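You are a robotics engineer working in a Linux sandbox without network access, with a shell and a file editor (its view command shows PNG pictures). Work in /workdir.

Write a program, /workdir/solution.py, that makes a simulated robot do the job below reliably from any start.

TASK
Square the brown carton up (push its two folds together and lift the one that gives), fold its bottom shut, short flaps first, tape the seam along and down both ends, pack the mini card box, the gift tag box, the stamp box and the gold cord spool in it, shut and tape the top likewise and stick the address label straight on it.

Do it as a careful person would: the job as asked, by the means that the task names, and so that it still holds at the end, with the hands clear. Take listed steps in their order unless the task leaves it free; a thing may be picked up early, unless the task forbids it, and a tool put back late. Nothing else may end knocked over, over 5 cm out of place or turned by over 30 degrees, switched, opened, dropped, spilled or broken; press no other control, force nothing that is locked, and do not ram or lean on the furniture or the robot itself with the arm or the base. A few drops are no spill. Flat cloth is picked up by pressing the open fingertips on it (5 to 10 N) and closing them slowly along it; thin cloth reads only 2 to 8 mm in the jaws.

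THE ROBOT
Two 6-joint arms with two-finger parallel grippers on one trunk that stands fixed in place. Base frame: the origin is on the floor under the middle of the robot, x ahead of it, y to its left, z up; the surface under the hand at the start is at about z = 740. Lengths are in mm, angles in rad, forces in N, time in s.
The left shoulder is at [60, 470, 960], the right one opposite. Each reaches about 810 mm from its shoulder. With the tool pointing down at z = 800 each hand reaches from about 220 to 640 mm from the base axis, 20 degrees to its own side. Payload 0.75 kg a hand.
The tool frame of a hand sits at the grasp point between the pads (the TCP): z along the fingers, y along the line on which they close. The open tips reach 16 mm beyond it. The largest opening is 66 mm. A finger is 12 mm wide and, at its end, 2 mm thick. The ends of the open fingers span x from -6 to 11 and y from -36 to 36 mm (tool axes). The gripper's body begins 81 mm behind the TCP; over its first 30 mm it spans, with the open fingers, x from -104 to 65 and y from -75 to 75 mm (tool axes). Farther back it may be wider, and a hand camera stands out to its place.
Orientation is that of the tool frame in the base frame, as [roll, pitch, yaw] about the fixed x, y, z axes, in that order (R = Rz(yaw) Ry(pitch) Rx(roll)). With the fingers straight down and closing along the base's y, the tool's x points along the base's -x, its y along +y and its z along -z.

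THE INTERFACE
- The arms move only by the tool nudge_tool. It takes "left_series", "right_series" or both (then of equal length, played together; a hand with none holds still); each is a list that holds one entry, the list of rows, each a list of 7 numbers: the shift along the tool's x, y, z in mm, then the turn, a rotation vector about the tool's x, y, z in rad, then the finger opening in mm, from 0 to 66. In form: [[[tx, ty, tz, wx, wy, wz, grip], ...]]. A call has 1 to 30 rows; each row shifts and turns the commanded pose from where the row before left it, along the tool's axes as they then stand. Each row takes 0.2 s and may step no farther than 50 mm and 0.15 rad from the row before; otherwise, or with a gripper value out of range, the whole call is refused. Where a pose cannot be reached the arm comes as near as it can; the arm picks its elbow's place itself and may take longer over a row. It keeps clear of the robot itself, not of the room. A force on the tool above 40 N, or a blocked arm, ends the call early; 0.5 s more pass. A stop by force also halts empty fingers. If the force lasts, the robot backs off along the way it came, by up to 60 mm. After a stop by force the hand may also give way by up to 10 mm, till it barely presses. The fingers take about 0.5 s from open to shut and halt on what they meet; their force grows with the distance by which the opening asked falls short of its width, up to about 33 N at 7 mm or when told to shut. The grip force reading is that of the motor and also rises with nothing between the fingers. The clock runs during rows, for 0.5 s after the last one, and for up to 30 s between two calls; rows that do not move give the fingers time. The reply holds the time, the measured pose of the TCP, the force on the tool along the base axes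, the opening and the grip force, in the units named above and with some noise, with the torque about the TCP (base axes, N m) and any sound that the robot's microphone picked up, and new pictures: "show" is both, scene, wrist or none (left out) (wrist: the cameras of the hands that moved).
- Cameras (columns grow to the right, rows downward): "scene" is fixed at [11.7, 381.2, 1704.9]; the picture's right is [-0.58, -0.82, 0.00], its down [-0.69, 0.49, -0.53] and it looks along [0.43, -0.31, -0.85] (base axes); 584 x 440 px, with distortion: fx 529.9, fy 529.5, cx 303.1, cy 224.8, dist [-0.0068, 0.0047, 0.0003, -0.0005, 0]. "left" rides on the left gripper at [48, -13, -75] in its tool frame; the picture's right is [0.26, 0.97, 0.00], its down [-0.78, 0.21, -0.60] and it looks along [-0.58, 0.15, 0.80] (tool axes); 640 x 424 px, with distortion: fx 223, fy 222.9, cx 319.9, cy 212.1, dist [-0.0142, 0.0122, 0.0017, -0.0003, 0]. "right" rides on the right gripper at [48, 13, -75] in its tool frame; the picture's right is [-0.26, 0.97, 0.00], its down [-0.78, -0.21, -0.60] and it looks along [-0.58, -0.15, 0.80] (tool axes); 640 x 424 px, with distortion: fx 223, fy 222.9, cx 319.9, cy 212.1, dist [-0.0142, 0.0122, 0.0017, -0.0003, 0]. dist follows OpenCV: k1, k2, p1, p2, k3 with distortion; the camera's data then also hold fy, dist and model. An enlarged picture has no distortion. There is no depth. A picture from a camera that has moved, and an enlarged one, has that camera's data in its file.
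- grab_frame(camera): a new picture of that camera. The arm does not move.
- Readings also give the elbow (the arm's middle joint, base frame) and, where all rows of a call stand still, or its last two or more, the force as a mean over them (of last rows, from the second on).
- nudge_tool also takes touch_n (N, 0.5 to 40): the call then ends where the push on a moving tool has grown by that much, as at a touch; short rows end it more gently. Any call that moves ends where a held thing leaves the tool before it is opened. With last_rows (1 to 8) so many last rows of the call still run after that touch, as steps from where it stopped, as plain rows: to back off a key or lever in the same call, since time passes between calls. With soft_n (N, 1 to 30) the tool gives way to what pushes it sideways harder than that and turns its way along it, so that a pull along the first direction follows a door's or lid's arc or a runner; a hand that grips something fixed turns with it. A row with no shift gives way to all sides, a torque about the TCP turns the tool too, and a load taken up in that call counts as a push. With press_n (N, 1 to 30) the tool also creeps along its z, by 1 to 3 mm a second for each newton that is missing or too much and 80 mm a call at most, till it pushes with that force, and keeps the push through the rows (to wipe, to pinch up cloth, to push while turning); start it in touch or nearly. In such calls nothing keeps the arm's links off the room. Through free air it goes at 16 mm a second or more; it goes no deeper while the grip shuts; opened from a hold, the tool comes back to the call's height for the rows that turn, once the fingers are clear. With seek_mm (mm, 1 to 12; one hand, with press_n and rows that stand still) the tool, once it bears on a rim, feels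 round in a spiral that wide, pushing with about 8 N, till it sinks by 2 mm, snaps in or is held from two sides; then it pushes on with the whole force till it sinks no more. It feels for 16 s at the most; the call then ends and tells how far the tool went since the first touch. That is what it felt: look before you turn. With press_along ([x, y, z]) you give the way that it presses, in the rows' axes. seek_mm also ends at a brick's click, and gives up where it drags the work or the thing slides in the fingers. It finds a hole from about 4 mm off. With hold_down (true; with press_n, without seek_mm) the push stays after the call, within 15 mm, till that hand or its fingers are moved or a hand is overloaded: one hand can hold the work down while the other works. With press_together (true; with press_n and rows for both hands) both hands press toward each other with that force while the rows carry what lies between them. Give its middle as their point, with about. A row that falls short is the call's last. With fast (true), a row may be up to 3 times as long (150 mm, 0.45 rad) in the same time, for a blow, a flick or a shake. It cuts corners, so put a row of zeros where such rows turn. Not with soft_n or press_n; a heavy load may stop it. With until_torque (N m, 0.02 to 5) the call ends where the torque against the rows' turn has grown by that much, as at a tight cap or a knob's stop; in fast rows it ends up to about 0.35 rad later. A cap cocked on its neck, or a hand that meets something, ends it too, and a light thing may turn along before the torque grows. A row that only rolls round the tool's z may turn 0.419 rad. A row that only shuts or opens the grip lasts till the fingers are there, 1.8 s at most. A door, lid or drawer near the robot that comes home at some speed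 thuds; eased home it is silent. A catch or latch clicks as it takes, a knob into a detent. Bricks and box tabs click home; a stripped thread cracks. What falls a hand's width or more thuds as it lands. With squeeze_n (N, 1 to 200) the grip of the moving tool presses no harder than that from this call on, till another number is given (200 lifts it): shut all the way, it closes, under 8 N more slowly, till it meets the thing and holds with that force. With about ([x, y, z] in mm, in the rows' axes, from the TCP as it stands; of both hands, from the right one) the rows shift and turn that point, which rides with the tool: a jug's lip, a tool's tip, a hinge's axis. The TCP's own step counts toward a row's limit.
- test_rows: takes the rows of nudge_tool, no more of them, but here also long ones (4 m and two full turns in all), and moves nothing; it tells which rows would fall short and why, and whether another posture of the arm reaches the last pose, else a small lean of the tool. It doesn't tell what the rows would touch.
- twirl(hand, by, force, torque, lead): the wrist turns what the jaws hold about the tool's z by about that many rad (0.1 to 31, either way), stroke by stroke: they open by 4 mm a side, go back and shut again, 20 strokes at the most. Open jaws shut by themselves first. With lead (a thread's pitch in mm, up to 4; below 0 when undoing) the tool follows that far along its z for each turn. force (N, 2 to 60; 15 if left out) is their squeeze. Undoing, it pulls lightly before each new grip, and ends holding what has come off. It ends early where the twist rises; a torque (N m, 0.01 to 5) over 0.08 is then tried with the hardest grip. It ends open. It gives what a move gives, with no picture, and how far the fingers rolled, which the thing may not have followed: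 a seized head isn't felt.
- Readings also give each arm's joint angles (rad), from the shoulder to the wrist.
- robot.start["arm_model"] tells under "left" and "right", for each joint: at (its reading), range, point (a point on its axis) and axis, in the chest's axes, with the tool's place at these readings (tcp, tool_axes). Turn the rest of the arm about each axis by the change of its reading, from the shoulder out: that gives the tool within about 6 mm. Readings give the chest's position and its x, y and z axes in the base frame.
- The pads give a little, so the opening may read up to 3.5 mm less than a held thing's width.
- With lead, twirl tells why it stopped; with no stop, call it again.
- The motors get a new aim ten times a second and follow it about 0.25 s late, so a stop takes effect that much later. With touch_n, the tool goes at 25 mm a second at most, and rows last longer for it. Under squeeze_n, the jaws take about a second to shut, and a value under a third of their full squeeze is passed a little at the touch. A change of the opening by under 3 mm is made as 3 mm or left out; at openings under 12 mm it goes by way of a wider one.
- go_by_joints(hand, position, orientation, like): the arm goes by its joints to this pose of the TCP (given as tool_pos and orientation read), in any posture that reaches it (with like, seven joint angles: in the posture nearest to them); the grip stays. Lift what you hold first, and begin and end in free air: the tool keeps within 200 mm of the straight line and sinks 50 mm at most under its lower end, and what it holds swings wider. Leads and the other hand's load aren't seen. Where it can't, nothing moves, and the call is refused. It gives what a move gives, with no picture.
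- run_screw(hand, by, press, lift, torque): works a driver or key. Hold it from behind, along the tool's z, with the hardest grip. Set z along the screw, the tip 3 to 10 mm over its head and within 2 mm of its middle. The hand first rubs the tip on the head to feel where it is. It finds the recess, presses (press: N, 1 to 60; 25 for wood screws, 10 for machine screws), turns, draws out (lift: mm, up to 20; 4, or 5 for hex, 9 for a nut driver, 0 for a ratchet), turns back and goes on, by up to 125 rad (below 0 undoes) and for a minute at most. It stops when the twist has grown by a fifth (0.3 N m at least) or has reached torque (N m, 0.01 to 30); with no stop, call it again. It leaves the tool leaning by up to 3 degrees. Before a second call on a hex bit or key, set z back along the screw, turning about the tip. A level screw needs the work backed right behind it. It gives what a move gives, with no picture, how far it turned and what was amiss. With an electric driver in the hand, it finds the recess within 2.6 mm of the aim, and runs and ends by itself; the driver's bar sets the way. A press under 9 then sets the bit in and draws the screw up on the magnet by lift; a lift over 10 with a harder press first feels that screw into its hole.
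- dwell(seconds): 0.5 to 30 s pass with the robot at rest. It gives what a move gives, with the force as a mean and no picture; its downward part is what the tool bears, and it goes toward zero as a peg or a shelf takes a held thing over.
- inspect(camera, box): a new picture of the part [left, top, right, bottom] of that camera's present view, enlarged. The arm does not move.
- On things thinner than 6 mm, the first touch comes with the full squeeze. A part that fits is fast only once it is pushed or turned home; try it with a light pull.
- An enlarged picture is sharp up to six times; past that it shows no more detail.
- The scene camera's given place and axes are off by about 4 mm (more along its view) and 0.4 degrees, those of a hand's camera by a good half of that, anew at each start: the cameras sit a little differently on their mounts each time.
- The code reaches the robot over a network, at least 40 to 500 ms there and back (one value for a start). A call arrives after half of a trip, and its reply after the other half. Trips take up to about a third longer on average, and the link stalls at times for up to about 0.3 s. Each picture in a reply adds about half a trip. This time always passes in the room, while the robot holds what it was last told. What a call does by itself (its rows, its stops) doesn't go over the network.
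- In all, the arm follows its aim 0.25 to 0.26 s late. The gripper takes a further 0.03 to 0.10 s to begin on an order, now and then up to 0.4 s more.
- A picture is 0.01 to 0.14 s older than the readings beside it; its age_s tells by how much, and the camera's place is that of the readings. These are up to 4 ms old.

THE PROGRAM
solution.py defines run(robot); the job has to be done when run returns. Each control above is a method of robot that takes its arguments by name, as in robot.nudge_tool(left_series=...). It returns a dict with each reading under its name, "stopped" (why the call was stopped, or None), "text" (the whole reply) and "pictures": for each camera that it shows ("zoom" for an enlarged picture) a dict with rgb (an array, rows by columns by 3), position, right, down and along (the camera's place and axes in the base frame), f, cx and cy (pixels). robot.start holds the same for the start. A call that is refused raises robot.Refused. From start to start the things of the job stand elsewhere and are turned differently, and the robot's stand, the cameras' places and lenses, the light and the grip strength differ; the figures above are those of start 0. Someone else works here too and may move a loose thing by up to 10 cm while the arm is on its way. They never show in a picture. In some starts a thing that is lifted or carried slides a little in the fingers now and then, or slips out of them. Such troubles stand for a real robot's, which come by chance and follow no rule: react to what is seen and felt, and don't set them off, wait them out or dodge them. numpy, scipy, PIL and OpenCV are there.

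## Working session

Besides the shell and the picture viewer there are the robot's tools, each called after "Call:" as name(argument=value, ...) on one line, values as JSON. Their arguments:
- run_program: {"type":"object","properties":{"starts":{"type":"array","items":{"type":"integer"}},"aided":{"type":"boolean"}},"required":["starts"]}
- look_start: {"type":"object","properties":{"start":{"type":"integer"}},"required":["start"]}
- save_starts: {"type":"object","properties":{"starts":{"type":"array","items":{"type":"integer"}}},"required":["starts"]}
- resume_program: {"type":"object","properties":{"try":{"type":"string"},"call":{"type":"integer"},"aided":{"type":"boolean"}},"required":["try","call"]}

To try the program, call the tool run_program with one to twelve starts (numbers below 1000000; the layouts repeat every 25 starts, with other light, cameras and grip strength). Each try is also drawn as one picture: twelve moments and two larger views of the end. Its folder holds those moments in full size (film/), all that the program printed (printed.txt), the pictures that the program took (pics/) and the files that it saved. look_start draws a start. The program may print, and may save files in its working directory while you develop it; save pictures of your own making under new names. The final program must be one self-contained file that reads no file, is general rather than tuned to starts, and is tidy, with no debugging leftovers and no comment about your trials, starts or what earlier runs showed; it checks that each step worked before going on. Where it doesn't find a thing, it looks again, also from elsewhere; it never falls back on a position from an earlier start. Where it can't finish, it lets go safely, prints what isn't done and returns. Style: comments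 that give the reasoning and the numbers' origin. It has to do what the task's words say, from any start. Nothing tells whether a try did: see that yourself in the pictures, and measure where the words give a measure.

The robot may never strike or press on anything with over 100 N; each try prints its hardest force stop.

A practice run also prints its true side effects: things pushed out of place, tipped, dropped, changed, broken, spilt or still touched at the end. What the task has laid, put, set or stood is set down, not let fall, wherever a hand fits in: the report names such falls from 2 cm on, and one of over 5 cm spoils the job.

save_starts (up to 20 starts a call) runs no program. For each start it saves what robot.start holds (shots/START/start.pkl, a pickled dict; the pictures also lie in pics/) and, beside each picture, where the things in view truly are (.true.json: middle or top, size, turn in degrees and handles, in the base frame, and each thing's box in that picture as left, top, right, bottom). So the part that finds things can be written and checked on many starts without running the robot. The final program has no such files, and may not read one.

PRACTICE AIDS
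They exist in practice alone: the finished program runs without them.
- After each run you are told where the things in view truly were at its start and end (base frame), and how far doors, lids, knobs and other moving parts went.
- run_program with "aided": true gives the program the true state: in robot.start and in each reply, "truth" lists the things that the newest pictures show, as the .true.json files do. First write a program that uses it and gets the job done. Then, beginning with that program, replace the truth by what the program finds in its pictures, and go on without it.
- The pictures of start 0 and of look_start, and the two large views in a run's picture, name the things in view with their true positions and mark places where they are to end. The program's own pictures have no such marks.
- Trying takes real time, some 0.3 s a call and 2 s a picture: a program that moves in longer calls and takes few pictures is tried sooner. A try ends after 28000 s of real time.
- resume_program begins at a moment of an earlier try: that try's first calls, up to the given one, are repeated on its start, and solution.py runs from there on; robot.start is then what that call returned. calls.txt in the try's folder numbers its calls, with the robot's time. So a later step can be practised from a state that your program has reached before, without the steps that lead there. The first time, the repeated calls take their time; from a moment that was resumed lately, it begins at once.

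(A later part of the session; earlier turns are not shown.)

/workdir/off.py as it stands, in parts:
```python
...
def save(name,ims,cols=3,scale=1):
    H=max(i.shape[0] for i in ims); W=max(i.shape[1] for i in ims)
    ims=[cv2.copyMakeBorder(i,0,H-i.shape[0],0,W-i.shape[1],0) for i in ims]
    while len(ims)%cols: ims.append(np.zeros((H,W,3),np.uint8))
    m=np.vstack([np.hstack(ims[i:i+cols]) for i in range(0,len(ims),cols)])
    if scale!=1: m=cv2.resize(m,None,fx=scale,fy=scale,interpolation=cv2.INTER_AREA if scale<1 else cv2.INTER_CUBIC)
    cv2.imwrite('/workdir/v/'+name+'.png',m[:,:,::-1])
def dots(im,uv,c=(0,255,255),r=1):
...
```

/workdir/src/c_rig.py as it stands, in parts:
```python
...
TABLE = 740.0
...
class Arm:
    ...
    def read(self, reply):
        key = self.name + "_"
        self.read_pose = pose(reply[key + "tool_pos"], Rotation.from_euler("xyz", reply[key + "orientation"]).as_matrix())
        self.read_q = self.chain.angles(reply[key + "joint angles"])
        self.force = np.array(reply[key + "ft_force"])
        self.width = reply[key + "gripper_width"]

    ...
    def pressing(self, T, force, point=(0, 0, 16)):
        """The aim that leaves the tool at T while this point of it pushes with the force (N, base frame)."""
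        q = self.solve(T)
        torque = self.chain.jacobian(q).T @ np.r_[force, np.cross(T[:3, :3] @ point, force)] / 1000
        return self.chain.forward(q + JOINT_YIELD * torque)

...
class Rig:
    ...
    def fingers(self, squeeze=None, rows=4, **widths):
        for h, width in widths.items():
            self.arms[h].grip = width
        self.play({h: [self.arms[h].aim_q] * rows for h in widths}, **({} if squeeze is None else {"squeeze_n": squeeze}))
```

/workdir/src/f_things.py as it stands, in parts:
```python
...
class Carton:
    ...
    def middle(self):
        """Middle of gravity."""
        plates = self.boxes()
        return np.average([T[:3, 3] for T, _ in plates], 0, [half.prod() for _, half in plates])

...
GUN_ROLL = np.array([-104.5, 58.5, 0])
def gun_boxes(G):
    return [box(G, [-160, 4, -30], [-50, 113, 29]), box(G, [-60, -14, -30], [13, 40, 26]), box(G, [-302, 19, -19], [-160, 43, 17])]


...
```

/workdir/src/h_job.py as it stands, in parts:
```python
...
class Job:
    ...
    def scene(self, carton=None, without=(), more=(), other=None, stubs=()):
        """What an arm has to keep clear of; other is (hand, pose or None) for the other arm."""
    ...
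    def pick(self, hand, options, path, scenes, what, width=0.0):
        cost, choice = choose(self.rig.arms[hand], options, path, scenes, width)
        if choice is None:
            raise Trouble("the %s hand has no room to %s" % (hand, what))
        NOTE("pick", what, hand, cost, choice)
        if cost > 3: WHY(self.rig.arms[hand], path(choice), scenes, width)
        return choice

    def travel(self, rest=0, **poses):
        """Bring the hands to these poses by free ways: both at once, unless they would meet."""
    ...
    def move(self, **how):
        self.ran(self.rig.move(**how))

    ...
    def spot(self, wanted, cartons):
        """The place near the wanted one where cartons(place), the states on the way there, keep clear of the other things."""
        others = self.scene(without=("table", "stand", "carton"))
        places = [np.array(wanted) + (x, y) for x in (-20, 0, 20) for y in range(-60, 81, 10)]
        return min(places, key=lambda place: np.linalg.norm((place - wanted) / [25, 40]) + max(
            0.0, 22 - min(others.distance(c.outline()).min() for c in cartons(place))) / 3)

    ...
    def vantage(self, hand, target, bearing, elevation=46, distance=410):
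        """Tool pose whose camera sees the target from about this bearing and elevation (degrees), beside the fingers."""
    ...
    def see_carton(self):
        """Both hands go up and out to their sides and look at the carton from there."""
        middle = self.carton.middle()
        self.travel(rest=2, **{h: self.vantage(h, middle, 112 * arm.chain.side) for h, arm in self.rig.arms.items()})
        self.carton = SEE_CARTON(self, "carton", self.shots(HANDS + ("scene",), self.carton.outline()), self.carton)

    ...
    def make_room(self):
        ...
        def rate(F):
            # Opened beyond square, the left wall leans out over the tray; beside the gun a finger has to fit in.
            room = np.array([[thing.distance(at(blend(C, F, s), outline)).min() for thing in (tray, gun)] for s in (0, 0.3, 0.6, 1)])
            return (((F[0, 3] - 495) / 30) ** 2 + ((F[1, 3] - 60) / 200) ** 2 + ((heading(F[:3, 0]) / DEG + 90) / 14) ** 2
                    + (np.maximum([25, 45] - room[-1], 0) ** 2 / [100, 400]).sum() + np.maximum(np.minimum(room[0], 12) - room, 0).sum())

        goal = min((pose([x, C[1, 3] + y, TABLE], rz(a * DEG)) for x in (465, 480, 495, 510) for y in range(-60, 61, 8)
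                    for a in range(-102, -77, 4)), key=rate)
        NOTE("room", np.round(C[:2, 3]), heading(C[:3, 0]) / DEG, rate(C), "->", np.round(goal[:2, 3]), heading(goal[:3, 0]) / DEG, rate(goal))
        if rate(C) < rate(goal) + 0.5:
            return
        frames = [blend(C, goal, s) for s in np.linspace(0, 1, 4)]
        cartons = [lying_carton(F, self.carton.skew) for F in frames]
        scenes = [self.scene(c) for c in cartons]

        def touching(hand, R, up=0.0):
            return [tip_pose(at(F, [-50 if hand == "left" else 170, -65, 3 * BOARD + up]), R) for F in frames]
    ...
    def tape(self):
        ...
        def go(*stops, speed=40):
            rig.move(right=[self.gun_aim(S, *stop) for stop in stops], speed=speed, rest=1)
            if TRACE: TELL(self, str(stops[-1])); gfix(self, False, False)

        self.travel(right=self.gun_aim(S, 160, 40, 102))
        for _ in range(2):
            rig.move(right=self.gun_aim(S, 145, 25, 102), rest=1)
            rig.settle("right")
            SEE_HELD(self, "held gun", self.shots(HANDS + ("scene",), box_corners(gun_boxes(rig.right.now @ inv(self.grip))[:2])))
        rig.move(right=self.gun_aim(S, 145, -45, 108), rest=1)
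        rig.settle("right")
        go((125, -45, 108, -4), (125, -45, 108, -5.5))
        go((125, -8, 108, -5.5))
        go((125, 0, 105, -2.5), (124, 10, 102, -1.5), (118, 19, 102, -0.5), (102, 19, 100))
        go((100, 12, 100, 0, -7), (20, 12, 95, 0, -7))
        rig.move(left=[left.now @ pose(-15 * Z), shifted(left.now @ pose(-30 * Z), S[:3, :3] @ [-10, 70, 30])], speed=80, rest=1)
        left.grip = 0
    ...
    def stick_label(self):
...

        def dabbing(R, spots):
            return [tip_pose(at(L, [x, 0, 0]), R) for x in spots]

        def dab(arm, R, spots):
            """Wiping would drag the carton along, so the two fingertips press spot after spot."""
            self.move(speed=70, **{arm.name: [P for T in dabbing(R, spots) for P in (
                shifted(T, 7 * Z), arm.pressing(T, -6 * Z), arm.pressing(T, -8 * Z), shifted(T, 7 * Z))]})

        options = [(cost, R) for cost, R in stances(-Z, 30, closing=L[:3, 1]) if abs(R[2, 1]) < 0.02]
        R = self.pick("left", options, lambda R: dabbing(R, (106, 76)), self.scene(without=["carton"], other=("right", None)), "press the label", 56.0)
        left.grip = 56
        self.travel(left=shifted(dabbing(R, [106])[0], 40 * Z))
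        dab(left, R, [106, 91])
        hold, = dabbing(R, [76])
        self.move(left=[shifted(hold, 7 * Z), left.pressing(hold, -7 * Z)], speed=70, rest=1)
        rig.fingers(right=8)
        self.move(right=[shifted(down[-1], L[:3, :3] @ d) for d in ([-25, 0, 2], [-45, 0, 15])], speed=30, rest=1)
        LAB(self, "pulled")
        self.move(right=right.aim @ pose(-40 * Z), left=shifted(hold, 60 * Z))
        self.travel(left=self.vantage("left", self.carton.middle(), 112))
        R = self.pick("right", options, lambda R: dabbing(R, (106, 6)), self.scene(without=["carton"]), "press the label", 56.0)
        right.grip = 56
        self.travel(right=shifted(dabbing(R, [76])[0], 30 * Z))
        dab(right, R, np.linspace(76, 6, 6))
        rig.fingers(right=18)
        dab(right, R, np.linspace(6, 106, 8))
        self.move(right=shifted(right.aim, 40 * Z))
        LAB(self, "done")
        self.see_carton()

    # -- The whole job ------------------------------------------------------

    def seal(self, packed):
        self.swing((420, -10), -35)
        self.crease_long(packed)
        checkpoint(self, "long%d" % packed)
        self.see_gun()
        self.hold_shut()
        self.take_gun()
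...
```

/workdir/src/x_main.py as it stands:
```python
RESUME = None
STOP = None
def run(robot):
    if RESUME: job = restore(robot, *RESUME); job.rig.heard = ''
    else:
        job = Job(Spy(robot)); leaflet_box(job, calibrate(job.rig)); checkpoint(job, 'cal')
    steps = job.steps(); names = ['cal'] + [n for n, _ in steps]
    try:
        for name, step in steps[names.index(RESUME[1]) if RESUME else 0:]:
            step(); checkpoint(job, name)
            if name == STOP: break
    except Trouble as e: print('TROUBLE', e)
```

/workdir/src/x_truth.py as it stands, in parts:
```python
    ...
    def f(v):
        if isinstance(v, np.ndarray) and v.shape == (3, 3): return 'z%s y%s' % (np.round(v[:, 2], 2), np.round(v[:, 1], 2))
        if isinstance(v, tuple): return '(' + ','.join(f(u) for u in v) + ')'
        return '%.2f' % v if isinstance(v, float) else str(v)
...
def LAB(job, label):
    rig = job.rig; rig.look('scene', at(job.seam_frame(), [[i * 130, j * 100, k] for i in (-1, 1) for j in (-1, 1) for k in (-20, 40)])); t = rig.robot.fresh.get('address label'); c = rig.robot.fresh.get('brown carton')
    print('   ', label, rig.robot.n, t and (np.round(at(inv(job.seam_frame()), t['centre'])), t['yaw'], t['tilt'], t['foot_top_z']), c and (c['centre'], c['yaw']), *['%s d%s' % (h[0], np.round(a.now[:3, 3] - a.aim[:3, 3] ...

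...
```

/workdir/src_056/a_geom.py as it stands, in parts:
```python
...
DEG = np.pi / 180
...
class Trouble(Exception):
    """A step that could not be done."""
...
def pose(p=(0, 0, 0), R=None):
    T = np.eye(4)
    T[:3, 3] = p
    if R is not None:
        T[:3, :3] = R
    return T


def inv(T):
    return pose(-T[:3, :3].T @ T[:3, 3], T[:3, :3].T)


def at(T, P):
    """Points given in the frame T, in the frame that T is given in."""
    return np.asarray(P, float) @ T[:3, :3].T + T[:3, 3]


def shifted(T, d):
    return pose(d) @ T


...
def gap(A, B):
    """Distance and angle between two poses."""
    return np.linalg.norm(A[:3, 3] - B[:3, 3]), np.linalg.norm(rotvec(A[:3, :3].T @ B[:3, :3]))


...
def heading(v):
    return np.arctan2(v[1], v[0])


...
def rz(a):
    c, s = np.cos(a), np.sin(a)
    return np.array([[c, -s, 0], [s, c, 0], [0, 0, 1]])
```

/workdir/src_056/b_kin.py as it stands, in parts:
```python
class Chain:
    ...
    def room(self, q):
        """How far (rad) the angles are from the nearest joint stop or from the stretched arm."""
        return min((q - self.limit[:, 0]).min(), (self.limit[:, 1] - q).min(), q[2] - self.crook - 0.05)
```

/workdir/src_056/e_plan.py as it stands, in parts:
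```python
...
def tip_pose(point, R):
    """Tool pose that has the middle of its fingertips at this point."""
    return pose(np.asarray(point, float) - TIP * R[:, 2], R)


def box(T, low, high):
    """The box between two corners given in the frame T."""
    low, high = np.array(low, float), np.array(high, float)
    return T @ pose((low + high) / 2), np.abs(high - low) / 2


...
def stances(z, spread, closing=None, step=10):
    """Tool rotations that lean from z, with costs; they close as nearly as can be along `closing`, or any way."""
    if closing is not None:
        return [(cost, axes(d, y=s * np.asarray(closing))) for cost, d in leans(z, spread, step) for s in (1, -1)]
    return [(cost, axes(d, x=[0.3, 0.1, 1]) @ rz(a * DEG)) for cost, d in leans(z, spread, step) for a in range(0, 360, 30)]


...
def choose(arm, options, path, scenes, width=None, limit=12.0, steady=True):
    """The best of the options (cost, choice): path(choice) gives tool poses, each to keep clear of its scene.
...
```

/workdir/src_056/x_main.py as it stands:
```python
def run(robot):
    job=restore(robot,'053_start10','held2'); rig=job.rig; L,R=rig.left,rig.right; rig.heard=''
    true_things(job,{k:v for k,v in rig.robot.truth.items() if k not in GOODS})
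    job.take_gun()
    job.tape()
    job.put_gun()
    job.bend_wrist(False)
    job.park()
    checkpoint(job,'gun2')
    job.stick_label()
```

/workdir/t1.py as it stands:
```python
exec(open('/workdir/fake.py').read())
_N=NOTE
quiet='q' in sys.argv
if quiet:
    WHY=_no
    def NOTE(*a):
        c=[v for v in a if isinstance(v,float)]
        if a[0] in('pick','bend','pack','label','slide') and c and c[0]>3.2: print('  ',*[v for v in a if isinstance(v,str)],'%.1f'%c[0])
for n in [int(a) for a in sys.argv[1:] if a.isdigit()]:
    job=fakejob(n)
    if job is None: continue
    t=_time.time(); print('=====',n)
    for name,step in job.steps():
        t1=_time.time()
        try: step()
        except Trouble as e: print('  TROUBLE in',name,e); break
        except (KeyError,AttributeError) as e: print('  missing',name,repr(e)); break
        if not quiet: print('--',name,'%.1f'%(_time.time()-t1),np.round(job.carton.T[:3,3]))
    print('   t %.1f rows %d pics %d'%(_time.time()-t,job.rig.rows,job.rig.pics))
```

```bash
cd /workdir && python3 - <<'E'
s=open('src/h_job.py').read()
def rep(a,b,n=1):
    global s
    assert s.count(a)>=1,a
    s=s.replace(a,b) if n==0 else s.replace(a,b,n)
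def swap(a,b,new):
    global s
    i=s.index(a); j=s.index(b,i) if b else len(s); s=s[:i]+new+s[j:]
swap('''            return (((F[0, 3] - 495)''','''        NOTE("room"''','''            x, y, bearing = F[0, 3], F[1, 3], heading(F[:3, 0]) / DEG
            off = np.r_[(x - 485) / 25, (bearing + 86) / 16, max(0, y + x / 2 - bearing - 490) / 20, np.maximum([25, 45] - room[-1], 0) / [10, 20]]
            return off @ off + np.maximum(np.minimum(room[0], 12) - room, 0).sum()

        goal = min((pose([x, C[1, 3] + y, TABLE], rz(a * DEG)) for x in (455, 470, 485, 500) for y in range(-64, 65, 8)
                    for a in range(-102, -73, 4)), key=lambda F: rate(F) + gap(F, C) @ np.array([0.003, 0.5]))
''')
swap('''        def dabbing(R, spots):''','''    # -- The whole job''','''        def dabbing(R, spots):
            return [tip_pose(at(L, [*spot, 0]), R) for spot in spots]

        def dab(arm, poses):
            """Wiping would drag the carton along, so the fingertips press spot after spot."""
            self.move(speed=70, **{arm.name: [P for T in poses for P in (
                shifted(T, 7 * Z), arm.pressing(T, -6 * Z), arm.pressing(T, -8 * Z), shifted(T, 7 * Z))]})

        spots = [(104, 0), (104, 24), (104, -24), (80, 0)]
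        R = self.pick("left", stances(-Z, 40), lambda R: dabbing(R, spots), self.scene(without=["carton"], other=("right", None)), "press the label")
        *first, hold = dabbing(R, spots)
        left.grip = 0
        self.travel(left=shifted(first[0], 40 * Z))
        dab(left, first)
        self.move(left=[shifted(hold, 7 * Z), left.pressing(hold, -7 * Z)], speed=70, rest=1)
        rig.fingers(right=8)
        self.move(right=[shifted(down[-1], L[:3, :3] @ d) for d in ([-25, 0, 2], [-45, 0, 15])], speed=30, rest=1)
        LAB(self, "pulled")
        self.move(right=right.aim @ pose(-40 * Z), left=shifted(hold, 60 * Z))
        self.travel(left=self.vantage("left", self.carton.middle(), 112))
        spots = [(x, 0) for x in np.linspace(106, 7, 8)]
        options = [(cost, R) for cost, R in stances(-Z, 30, closing=L[:3, 1]) if abs(R[2, 1]) < 0.02]
        R = self.pick("right", options, lambda R: dabbing(R, spots[::7]), self.scene(without=["carton"]), "press the label", 56.0)
        right.grip = 18
        self.travel(right=shifted(dabbing(R, spots)[0], 30 * Z))
        dab(right, dabbing(R, spots))
        rig.fingers(right=56)
        dab(right, dabbing(R, spots[::-1]))
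        self.move(right=shifted(right.aim, 40 * Z))
        LAB(self, "done")
        self.see_carton()

''')
open('src/h_job.py','w').write(s)
E
(python3 t1.py q 0 1 3 4 5 6 7 8 9 10 11 > /tmp/a.txt 2>&1 &  python3 t1.py q 12 13 14 15 16 17 18 19 20 21 22 23 > /tmp/b.txt 2>&1; wait); cat /tmp/a.txt /tmp/b.txt | grep -v '!! jump' | cut -c1-110 | tr '\n' ';' | sed 's/;=====/\n/g; s/  */ /g'; python3 t1.py 8 2>&1 | grep -A5 'bend 5\|label '| cut -c1-170
```

```text
===== 0; pick lift the fold right 5.3; bend 5.4; t 14.2 rows 3900 pics 152
 1; pick lift the fold right 5.0; bend 5.4; t 15.1 rows 3926 pics 152
 3; bend 5.4; t 14.2 rows 3852 pics 152
 4; pick lift the fold right 6.6; bend 5.4; label 4.8; t 16.3 rows 3910 pics 152
 5; bend 5.4; t 14.5 rows 3850 pics 152
 6; bend 5.4; pick take up the tape gun right 3.5; pick take up the tape gun right 3.4; t 14.8 rows 3941 pics 152
 7; bend 5.4; t 14.1 rows 3893 pics 152
 8; bend 5.4; label 7.8; t 14.3 rows 3893 pics 152
 9; pick lift the fold right 4.6; bend 5.4; t 14.9 rows 3829 pics 152
 10; bend 5.4; t 14.9 rows 3881 pics 152
 11; bend 5.4; t 13.2 rows 3803 pics 147
 12; pick lift the fold right 4.2; bend 5.4; t 15.0 rows 3873 pics 152
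 13; bend 5.4; TROUBLE in label the right hand has no room to press the label; t 14.5 rows 3766 pics 149
 14; bend 5.1; t 15.6 rows 3835 pics 152
 15; pick lift the fold right 6.9; bend 5.4; t 15.4 rows 3888 pics 152
 16; bend 5.4; t 13.9 rows 3866 pics 152
 17; bend 5.4; t 14.6 rows 3921 pics 152
 18; bend 5.4; t 14.4 rows 3915 pics 152
 19; bend 5.4; t 14.6 rows 3934 pics 152
 20; pick lift the fold right 4.5; bend 5.4; label 3.9; t 14.9 rows 3889 pics 152
 21; bend 5.4; label 6.0; t 15.4 rows 3866 pics 152
 22; bend 5.4; t 13.7 rows 3898 pics 152
 23; bend 5.4; t 13.9 rows 3894 pics 152;   bend 5.42 (right,(z[ 0.39  0.47 -0.79] y[-0.89 -0.04 -0.46],0,64,0)) (left,(z[ 0.24 -0.15 -0.96] y[ 0.4  -0.89  0.24],0,52,0))
   pick look left 0.09 (112,46,0)
   pick look right 0.07 (-112,46,0)
   pick look left 0.05 (160,62,0)
   pack mini card box 1.08 (180,-14,0,14)
   pick look left 0.13 (160,62,0)
--
   label 7.85 (54,30,-15,-1)
       #0 short 7 ball[ -8 62 -86] at[ 161 -351 857] strain 0.0[ 59 -1 159 -68 42 36]
       #1 short 7 ball[ -8 62 -86] at[ 185 -356 857] strain 0.0[ 51 0 157 -74 39 34]
   pick press the label left 0.32 z[ 0.13 -0.12 -0.98] y[ 0.99 -0.02  0.13]
   pick look left 0.10 (112,46,0)
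   pick press the label right 0.15 z[ 0.  0. -1.] y[0.57 0.82 0.  ]
   pick look left 0.00 (112,46,0)
   pick look right 0.17 (-112,46,0)
-- label 0.4 [420. -10. 792.]
   t 13.7 rows 3893 pics 152
```

```bash
cd /workdir && for n in 4 15 9 20; do python3 t1.py $n 2>&1 | grep -A4 'room \[\|lift the'| grep -v 'look\|slide\|floor\|down \[\|^--'| cut -c1-170; done; python3 t1.py 13 | tail -8 | cut -c1-170
```

```text
   room [364. 157.] -82.00 24.28 -> [485. 165.] -90.00 0.31
   pick lift the fold right 6.57 (-55,20,0,1)
       #0 short 15 ball[-15 -46 -50] at[ 445 -141 803] strain 0.0[42 45 80 15 46 32]
       #11 short -3 ball[ -5 -36 7] at[435 155 846] strain 1.6[51 65 34 55 41 21]
   room [449. 155.] -87.00 6.01 -> [470. 179.] -86.00 1.02
   pick lift the fold right 6.95 (-55,20,10,1)
       #0 short 15 ball[-15 -46 -50] at[ 446 -131 803] strain 0.0[43 46 77 14 46 40]
       #1 short 3 ball[-10 -41 -20] at[ 442 -118 802] strain 0.0[42 41 82 21 43 34]
       #11 short -3 ball[ 5 -36 7] at[410 166 846] strain 0.5[55 61 43 55 31 24]
   room [444.  69.] -78.00 3.84 -> [485.  85.] -86.00 0.00
   pick lift the fold right 4.62 (0,20,0,1)
       #0 short 8 ball[ 15 -46 -50] at[ 491 -221 803] strain 0.0[30 47 75 17 52 16]
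       #11 short -3 ball[ -5 -36 7] at[490 75 846] strain 0.5[41 61 43 63 51 6]
   room [432.  30.] -90.00 5.08 -> [485.  46.] -86.00 0.00
   pick lift the fold right 4.54 (70,14,20,1)
   pick look right 0.06 (-112,46,0)
-- top 3.4 [420.  50. 792.]
   pick look right 0.09 (180,55,0)
   label 2.73 (30,30,-45,1)
   pick press the label left 0.21 z[ 0.  0. -1.] y[ 0.75 -0.66  0.  ]
   pick look left 0.12 (112,46,0)
  TROUBLE in label the right hand has no room to press the label
   t 14.2 rows 3766 pics 149
```

```bash
cd /workdir && python3 - <<'E'
s=open('src/h_job.py').read()
def rep(a,b,n=1):
    global s
    assert s.count(a)>=1,a
    s=s.replace(a,b) if n==0 else s.replace(a,b,n)
def swap(a,b,new):
    global s
    i=s.index(a); j=s.index(b,i) if b else len(s); s=s[:i]+new+s[j:]
swap('''        self.travel(left=self.vantage("left", self.carton.middle(), 112))
        spots''','''    # -- The whole job''','''        self.see_carton()
        spots = [(x, 0) for x in np.linspace(106, 7, 8)]
        options = [(cost, R) for cost, R in stances(-Z, 40, closing=L[:3, 1]) if abs(R[2, 1]) < 0.02]
        (_, R), arm = min(((choose(arm, options, lambda R: dabbing(R, spots[::7]), self.scene(without=["carton"]), 56.0), arm)
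                           for arm in (left, right)), key=lambda plan: plan[0][0])
        if R is None:
            raise Trouble("the hands have no room to press the label on")
        arm.grip = 18
        self.travel(**{arm.name: shifted(dabbing(R, spots)[0], 30 * Z)})
        dab(arm, dabbing(R, spots))
        rig.fingers(**{arm.name: 56})
        dab(arm, dabbing(R, spots[::-1]))
        self.move(**{arm.name: shifted(arm.aim, 40 * Z)})
        LAB(self, "done")
        self.see_carton()

''')
open('src/h_job.py','w').write(s)
s=open('src/f_things.py').read()
rep("    return [box(G, [-160, 4, -30], [-50, 113, 29]), box(G, [-60, -14, -30], [13, 40, 26]), box(G, [-302, 19, -19], [-160, 43, 17])]",
"""    roll = [box(G @ pose(GUN_ROLL, rz(a * DEG)), [-54, -22, -30], [54, 22, 28]) for a in (0, 45, 90, 135)]
    return roll + [box(G, [-60, -14, -30], [13, 40, 26]), box(G, [-302, 19, -19], [-140, 43, 17])]""")
open('src/f_things.py','w').write(s)
s=open('src/h_job.py').read()
rep("inv(self.grip))[:2])))","inv(self.grip))[:5])))")
open('src/h_job.py','w').write(s)
E
(python3 t1.py q 0 1 4 9 12 > /tmp/a.txt 2>&1 &  python3 t1.py q 13 15 20 > /tmp/b.txt 2>&1; wait); cat /tmp/a.txt /tmp/b.txt | grep -v '!! jump' | cut -c1-110 | tr '\n' ';' | sed 's/;=====/\n/g; s/  */ /g'; sed -i 's/^STOP = None/STOP = "short"/' src/x_main.py; sh b.sh
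```

```text
===== 0; pick lift the fold right 3.4; bend 5.4; t 15.3 rows 3915 pics 155
 1; pick lift the fold right 3.9; bend 5.4; t 15.6 rows 3942 pics 155
 4; pick lift the fold right 4.2; bend 5.4; label 4.8; t 16.0 rows 3934 pics 155
 9; bend 5.4; t 15.1 rows 3848 pics 155
 12; bend 5.4; t 15.9 rows 3889 pics 155
 13; pick lift the fold right 5.2; bend 5.4; t 16.1 rows 3936 pics 155
 15; bend 5.4; t 18.4 rows 3978 pics 155
 20; bend 5.4; label 3.9; t 16.2 rows 3880 pics 155;
```

Call:
run_program(starts=[0,14], aided=true)

```text
start 0: the program ran to its end; ended at 110 s after 70 calls; force stops 0; side effects: none; picture: runs/057_start0/film.png
truly, at the start (base frame, mm): brown carton middle [409.0, 135.0, 742.0], turned -105.0 degrees; mini card box middle [572.0, 436.0, 761.0], turned -72.0 degrees; brown carton inside top [365.0, 146.0, 823.0], turned -105.0 degrees; gift tag box middle [487.0, 406.0, 758.0], turned -77.0 degrees; stamp box middle [389.0, 427.0, 759.0], turned -70.0 degrees; gold cord spool middle [416.0, 336.0, 761.0], turned 106.0 degrees; address label middle [396.0, -424.0, 815.0], turned -85.0 degrees; brown carton back bottom flap middle [280.0, 3.0, 751.0], turned to 0.0 degrees (shut 90.0, open 0.0); brown carton back wall middle [368.0, -20.0, 751.0], turned to 178.0 degrees (shut 90.0, open 0.0); brown carton front bottom flap middle [320.0, 158.0, 742.0], turned to 0.0 degrees (shut 90.0, open 0.0); brown carton back top flap middle [457.0, -43.0, 751.0], turned to 0.0 degrees (shut 90.0, open 0.0); brown carton left bottom flap middle [331.0, 186.0, 748.0], turned to 0.0 degrees (shut 90.0, open 0.0); goods tray middle [486.0, 411.0, 745.0], turned -74.0 degrees; brown carton left wall middle [416.0, 164.0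, 748.0], turned to 2.0 degrees (shut 90.0, open 0.0); brown carton front top flap middle [497.0, 112.0, 742.0], turned to 0.0 degrees (shut 90.0, open 0.0); brown carton left top flap middle [501.0, 142.0, 748.0], turned to 0.0 degrees (shut 90.0, open 0.0)
truly, at the end (base frame, mm): brown carton middle [524.0, 201.0, 765.0], turned -100.0 degrees; mini card box middle [572.0, 436.0, 761.0], turned -72.0 degrees; brown carton inside top [482.0, 201.0, 848.0], turned -100.0 degrees; gift tag box middle [487.0, 406.0, 758.0], turned -77.0 degrees; stamp box middle [389.0, 427.0, 759.0], turned -70.0 degrees; gold cord spool middle [416.0, 336.0, 761.0], turned 106.0 degrees; address label middle [396.0, -424.0, 815.0], turned -85.0 degrees; brown carton left bottom flap middle [443.0, 245.0, 779.0], turned to -1.3 degrees (shut 90.0, open 0.0); brown carton front bottom flap middle [434.0, 217.0, 769.0], turned to 0.7 degrees (shut 90.0, open 0.0); brown carton back bottom flap middle [406.0, 60.0, 763.0], turned to 0.5 degrees (shut 90.0, open 0.0); brown carton left wall middle [529.0, 230.0, 775.0], turned to 2.0 degrees (shut 90.0, open 0.0); brown carton back wall middle [495.0, 44.0, 759.0], turned to 178.0 degrees (shut 90.0, open 0.0); goods tray middle [486.0, 411.0, 745.0], turned -74.0 degrees; red tape gun middle [484.0, -229.0, 769.0], turned -14.0 degrees; brown carton back top flap middle [585.0, 28.0, 756.0], turned to -1.3 degrees (shut 90.0, open 0.0); brown carton left top flap middle [615.0, 215.0, 771.0], turned to 0.0 degrees (shut 90.0, open 0.0)
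truly, parts that move: brown carton back bottom flap turns from 90 (shut) to 0 (open) degrees: 0 at the start, 0 to 3.4 on the way, 0.5 at the end; brown carton back wall turns from 90 (shut) to 0 (open) degrees: 178 at the start, 171.9 to 178 on the way, 178 at the end; brown carton front bottom flap turns from 90 (shut) to 0 (open) degrees: 0 at the start, -1.7 to 0.7 on the way, 0.7 at the end; brown carton back top flap turns from 90 (shut) to 0 (open) degrees: 0 at the start, -1.3 to 0 on the way, -1.3 at the end; brown carton left bottom flap turns from 90 (shut) to 0 (open) degrees: 0 at the start, -2.3 to 0.4 on the way, -1.3 at the end; brown carton left wall turns from 90 (shut) to 0 (open) degrees: 2 at the start, 2 to 8.1 on the way, 2 at the end; brown carton front top flap turns from 90 (shut) to 0 (open) degrees: 0 at the start, 0 to 0.3 on the way, 0.3 at the end; brown carton left top flap turns from 90 (shut) to 0 (open) degrees: 0 at the start, 0 to 0 on the way, 0 at the end
== checkpoint cal at call 29, t=31.6
   pick look left 0.10 (135,65,0)
   pick look right 0.13 (-135,65,0)
   missing ['shirt basket']
   pick look left 0.08 (112,46,0)
   pick look right 0.06 (-112,46,0)
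carton [37] K[389 58 746] hd -105 up[ 0 57 -0] skew 2 F0[0,0,0,0] F1[0,0,?,?] off 2
== checkpoint survey at call 37, t=47.1
   room [409. 135.] -104.53 10.85 -> [485. 135.] -86.00 0.00
   slide 0.47 (left,z[ 0.  0. -1.] y[0. 1. 0.]) (right,z[ 0.03  0.17 -0.98] y[-0.98  0.21  0.  ])
   pick look left 0.10 (112,46,0)
   pick look right 0.06 (-112,46,0)
carton [48] K[489 57 746] hd -88 up[ 0 57 0] skew 2 F0[0,0,0,0] F1[?,?,0,?] off 10
== checkpoint room at call 48, t=63.3
   pick hold the carton down left 0.15 z[ 0.71  0.03 -0.71] y[-0.71 -0.03 -0.71]
   pick lift the fold right 0.77 (-55,7,10,1)
   floor -0.32 1.11
   down [  41.49 -118.27    3.24]
20 [60] K[497 61 788] hd -87 up[0 56 -14] skew 8 F0[-3,3,-1,-2] F1[0,?,?,?] |l d[6 -5 15] w0 |r d[9 -16 -12] w66
138 [63] K[510 123 762] hd -100 up[-5 57 3] skew 2 F0[0,0,-1,1] F1[?,-1,?,0] |l d[6 -3 11] w0 |r d[1 0 5] w66
   pick look left 0.16 (112,46,0)
   pick look right 0.08 (-112,46,0)
carton [70] K[510 122 762] hd -100 up[-5 57 2] skew 2 F0[0,0,-1,1] F1[?,?,?,?] off 201
== checkpoint square at call 70, t=109.7
   grip left 1 12.00 None
   grip right 1 12.00 None
TROUBLE the hands have no room to take the carton by a flap

start 14: the program ran to its end; ended at 235 s after 127 calls; force stops 0; side effects: none; picture: runs/057_start14/film.png
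truly, at the start (base frame, mm): brown carton middle [469.0, -40.0, 742.0], turned -74.0 degrees; mini card box middle [567.0, 236.0, 761.0], turned -94.0 degrees; brown carton inside top [426.0, -53.0, 823.0], turned -74.0 degrees; gift tag box middle [477.0, 240.0, 758.0], turned -99.0 degrees; stamp box middle [394.0, 296.0, 759.0], turned -92.0 degrees; gold cord spool middle [384.0, 202.0, 761.0], turned 84.0 degrees; address label middle [371.0, -535.0, 815.0], turned -91.0 degrees; goods tray middle [477.0, 245.0, 745.0], turned -96.0 degrees; brown carton left bottom flap middle [376.0, -36.0, 748.0], turned to 0.0 degrees (shut 90.0, open 0.0); brown carton front bottom flap middle [381.0, -66.0, 742.0], turned to 0.0 degrees (shut 90.0, open 0.0); brown carton back bottom flap middle [426.0, -219.0, 751.0], turned to 0.0 degrees (shut 90.0, open 0.0); brown carton left wall middle [460.0, -11.0, 748.0], turned to 2.0 degrees (shut 90.0, open 0.0); brown carton right bottom flap middle [438.0, -247.0, 745.0], turned to -0.0 degrees (shut 90.0, open 0.0); brown carton back wall middle [514.0, -194.0, 751.0], turned to 178.0 degrees (shut 90.0, open 0.0); brown carton left top flap middle [544.0, 13.0, 748.0], turned to 0.0 degrees (shut 90.0, open 0.0); brown carton front top flap middle [556.0, -15.0, 742.0], turned to 0.0 degrees (shut 90.0, open 0.0)
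truly, at the end (base frame, mm): brown carton middle [319.0, -17.0, 871.0], turned -89.0 degrees; mini card box middle [567.0, 236.0, 761.0], turned -94.0 degrees; brown carton inside top [400.0, -16.0, 916.0], turned -89.0 degrees; gift tag box middle [477.0, 240.0, 758.0], turned -99.0 degrees; stamp box middle [394.0, 296.0, 759.0], turned -92.0 degrees; gold cord spool middle [384.0, 202.0, 761.0], turned 84.0 degrees; address label middle [371.0, -535.0, 815.0], turned -91.0 degrees; brown carton left bottom flap middle [401.0, 60.0, 931.0], turned to 71.0 degrees (shut 90.0, open 0.0); brown carton front bottom flap middle [318.0, -17.0, 963.0], turned to -1.5 degrees (shut 90.0, open 0.0); brown carton right bottom flap middle [400.0, -84.0, 915.0], turned to 94.1 degrees (shut 90.0, open 0.0); brown carton left wall middle [399.0, 99.0, 871.0], turned to 92.1 degrees (shut 90.0, open 0.0); brown carton right wall middle [402.0, -125.0, 871.0], turned to 92.1 degrees (shut 90.0, open 0.0); brown carton back bottom flap middle [482.0, -9.0, 963.0], turned to 0.1 degrees (shut 90.0, open 0.0); brown carton back wall middle [482.0, -9.0, 871.0], turned to 87.9 degrees (shut 90.0, open 0.0); brown carton left top flap middle [399.0, 99.0, 784.0], turned to 0.0 degrees (shut 90.0, open 0.0); brown carton right top flap middle [402.0, -125.0, 784.0], turned to -0.0 degrees (shut 90.0, open 0.0)
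truly, parts that move: brown carton left bottom flap turns from 90 (shut) to 0 (open) degrees: 0 at the start, 0 to 119.9 on the way, 71 at the end; brown carton front bottom flap turns from 90 (shut) to 0 (open) degrees: 0 at the start, -1.5 to 0 on the way, -1.5 at the end; brown carton back bottom flap turns from 90 (shut) to 0 (open) degrees: 0 at the start, -0.1 to 0.7 on the way, 0.1 at the end; brown carton left wall turns from 90 (shut) to 0 (open) degrees: 2 at the start, 2 to 135 on the way, 92.1 at the end; brown carton right bottom flap turns from 90 (shut) to 0 (open) degrees: -0 at the start, -0.1 to 156.9 on the way, 94.1 at the end; brown carton back wall turns from 90 (shut) to 0 (open) degrees: 178 at the start, 45 to 178 on the way, 87.9 at the end; brown carton left top flap turns from 90 (shut) to 0 (open) degrees: 0 at the start, 0 to 0 on the way, 0 at the end; brown carton front top flap turns from 90 (shut) to 0 (open) degrees: 0 at the start, 0 to 2.1 on the way, 1.4 at the end
basket']
   pick look left 0.06 (112,46,0)
   pick look right 0.08 (-112,46,0)
carton [37] K[ 491 -117 747] hd -74 up[ 0 57 -0] skew 2 F0[0,0,0,0] F1[?,?,0,0] off 1
== checkpoint survey at call 37, t=54.4
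   room [469. -40.] -73.70 4.20 -> [485.  -8.] -86.00 0.00
   slide 0.40 (left,z[ 0.13 -0.12 -0.98] y[ 0.66  0.75 -0.  ]) (right,z[ 0.  0. -1.] y[0. 1. 0.])
   pick look left 0.07 (112,46,0)
   pick look right 0.11 (-112,46,0)
carton [48] K[491 -88 746] hd -86 up[ 0 57 0] skew 2 F0[0,0,0,0] F1[?,?,0,?] off 2
== checkpoint room at call 48, t=71.3
   pick hold the carton down left 0.39 z[ 0.7  -0.21 -0.68] y[ 0.66 -0.19  0.73]
   pick lift the fold right 0.73 (-55,0,20,1)
   floor -0.67 2.26
   down [  40.85 -120.54    2.82]
20 [59] K[500 -82 770] hd -88 up[0 57 0] skew 19 F0[1,0,0,0] F1[0,?,?,?] |l d[2 -6 14] w0 |r d[2 -6 -2] w66
138 [62] K[496 51 800] hd -88 up[0 57 0] skew 135 F0[2,0,0,0] F1[0,0,?,0] |l d[3 -5 14] w0 |r d[3 -1 6] w66
   pick look left 0.14 (112,46,0)
   pick look right 0.08 (-112,46,0)
carton [68] K[498 -7 824] hd -88 up[-0 57 0] skew 89 F0[2,0,0,?] F1[0,0,0,?] off 19
== checkpoint square at call 68, t=112.3
   grip left 1 4.51 (60,-30,1)
   grip right 1 3.77 (-60,30,-1)
   pick look left 0.01 (112,46,0)
   pick look right 0.07 (-112,46,0)
carton [82] K[437 -5 871] hd -91 up[ 0 -0 57] skew 86 F0[2,0,0,0] F1[0,?,0,2] off 10
== checkpoint up at call 82, t=140.7
   swing [400   0]
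   grip left 1 1.70 (20,-50,-1)
   grip left 3 0.32 (0,20,-1)
   grip right 1 1.32 (-20,40,1)
   grip right 3 0.31 (0,-20,1)
   pick look left 0.01 (112,46,0)
   pick look right 0.05 (-112,46,0)
carton [95] K[403 -0 871] hd -90 up[ 0 -0 57] skew 86 F0[2,0,0,0] F1[0,?,0,?] off 4
== checkpoint swung at call 95, t=159.2
   grip right 1 0.45 (-80,20,-1)
   pick fold a short flap left 1.53 (25,-5,60,50)
creased [104] K[397 -3 871] hd -90 up[0 0 57] skew 87 F0[1,1,120,-2] F1[?,0,0,?] |l d[-3 -28 38] w0 |r d[-15 21 -3] w2
   pick look left 0.14 (112,46,0)
   pick look right 0.07 (-112,46,0)
carton [111] K[398 -4 871] hd -90 up[ 0 0 57] skew 88 F0[1,0,71,-1] F1[0,?,0,1] off 27
   grip left 1 0.53 (80,-30,1)
   pick fold a short flap right 1.83 (25,-5,135,40)
creased [120] K[400 -13 873] hd -89 up[1 0 57] skew 92 F0[157,0,71,-1] F1[0,0,?,?] |l d[-13 -21 5] w2 |r d[-2 7 7] w0
   pick look left 0.06 (112,46,0)
   pick look right 0.14 (-112,46,0)
carton [127] K[401 -13 871] hd -89 up[-0 -0 57] skew 92 F0[94,0,71,-2] F1[0,?,0,?] off 18
== checkpoint short at call 127, t=234.3
```

```bash
cd /workdir && ls runs/057_start0/pics | tr '\n' ' ' | cut -c1-900; echo; cat > sh1.py <<'E'
# usage: sh1.py out cols scale run:file[:x0,y0,x1,y1] ...
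import sys,cv2,numpy as np,glob
out,cols,sc=sys.argv[1],int(sys.argv[2]),float(sys.argv[3]); ims=[]
for a in sys.argv[4:]:
    p=a.split(':'); f=sorted(glob.glob('/workdir/runs/%s*/pics/%s*.png'%(p[0],p[1])))[0]; im=cv2.imread(f); s=sc
    if len(p)>2: x0,y0,x1,y1=map(int,p[2].split(',')); s=sc*im.shape[1]/(x1-x0); im=im[y0:y1,x0:x1]
    im=cv2.resize(im,None,fx=s,fy=s,interpolation=cv2.INTER_AREA if s<1 else cv2.INTER_CUBIC); cv2.putText(im,p[0]+' '+f.split('/')[-1][:-4],(3,14),0,0.45,(0,255,255),1); ims.append(im)
H=max(i.shape[0] for i in ims); W=max(i.shape[1] for i in ims)
ims=[cv2.copyMakeBorder(i,0,H-i.shape[0],0,W-i.shape[1],0) for i in ims]
while len(ims)%cols: ims.append(np.zeros((H,W,3),np.uint8))
cv2.imwrite('/workdir/v/'+out+'.png',np.vstack([np.hstack(ims[i:i+cols]) for i in range(0,len(ims),cols)]))
E
python3 sh1.py a 2 1 057_start0:046 057_start0:047 057_start0:060:150,150,450,400 057_start14:104
```

```text
000_left.json 000_left.png 000_right.json 000_right.png 000_scene.json 000_scene.png 001_scene.json 001_scene.png 007_zoom.json 007_zoom.png 008_zoom.json 008_zoom.png 009_zoom.json 009_zoom.png 012_zoom.json 012_zoom.png 013_zoom.json 013_zoom.png 017_zoom.json 017_zoom.png 018_zoom.json 018_zoom.png 019_zoom.json 019_zoom.png 023_zoom.json 023_zoom.png 024_zoom.json 024_zoom.png 027_zoom.json 027_zoom.png 028_zoom.json 028_zoom.png 032_zoom.json 032_zoom.png 033_zoom.json 033_zoom.png 036_left.json 036_left.png 037_right.json 037_right.png 038_scene.json 038_scene.png 040_zoom.json 040_zoom.png 041_zoom.json 041_zoom.png 042_zoom.json 042_zoom.png 045_zoom.json 045_zoom.png 046_zoom.json 046_zoom.png 054_zoom.json 054_zoom.png 055_zoom.json 055_zoom.png 056_zoom.json 056_zoom.png 060_left.json 060_left.png 061_zoom.json 061_zoom.png 071_scene.json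 071_scene.png 075_scene.json 075_scene
Traceback (most recent call last):
  File "/workdir/sh1.py", line 5, in <module>
    p=a.split(':'); f=sorted(glob.glob('/workdir/runs/%s*/pics/%s*.png'%(p[0],p[1])))[0]; im=cv2.imread(f); s=sc
                      ~~~~~~~~~~~~~~~~~~~~~~~~~~~~~~~~~~~~~~~~~~~~~~~~~~~~~~~~~~~~~~~^^^
IndexError: list index out of range
```

View /workdir/v/a.png

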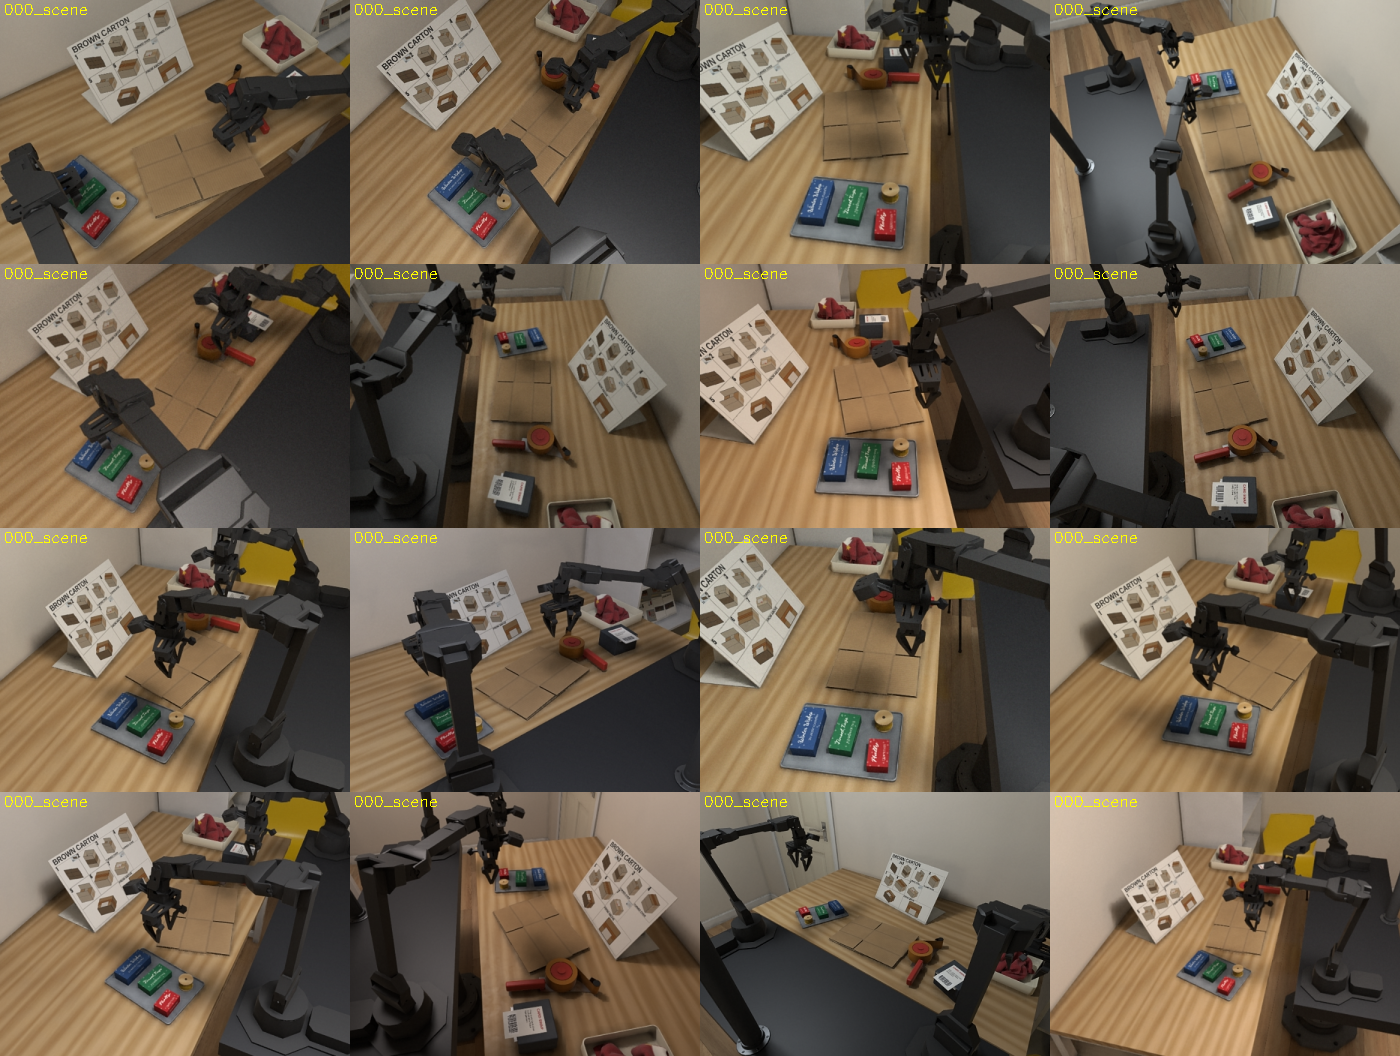

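```bash
cd /workdir && ls runs/057_start0/pics | grep png | tail -12 | tr '\n' ' '; echo; ls runs/057_start14/pics | grep scene.png | tr '\n' ' '; python3 sh1.py a 2 1 057_start0:060 057_start0:061 057_start0:071:150,150,450,400 057_start14:$(ls runs/057_start14/pics | grep scene.png | tail -2 | head -1 | cut -c1-3)
```

```text
045_zoom.png 046_zoom.png 054_zoom.png 055_zoom.png 056_zoom.png 060_left.png 061_zoom.png 071_scene.png 075_scene.png 082_zoom.png 083_zoom.png 084_zoom.png 
000_scene.png 001_scene.png 040_scene.png 072_scene.png 076_scene.png 126_scene.png 145_scene.png 
```

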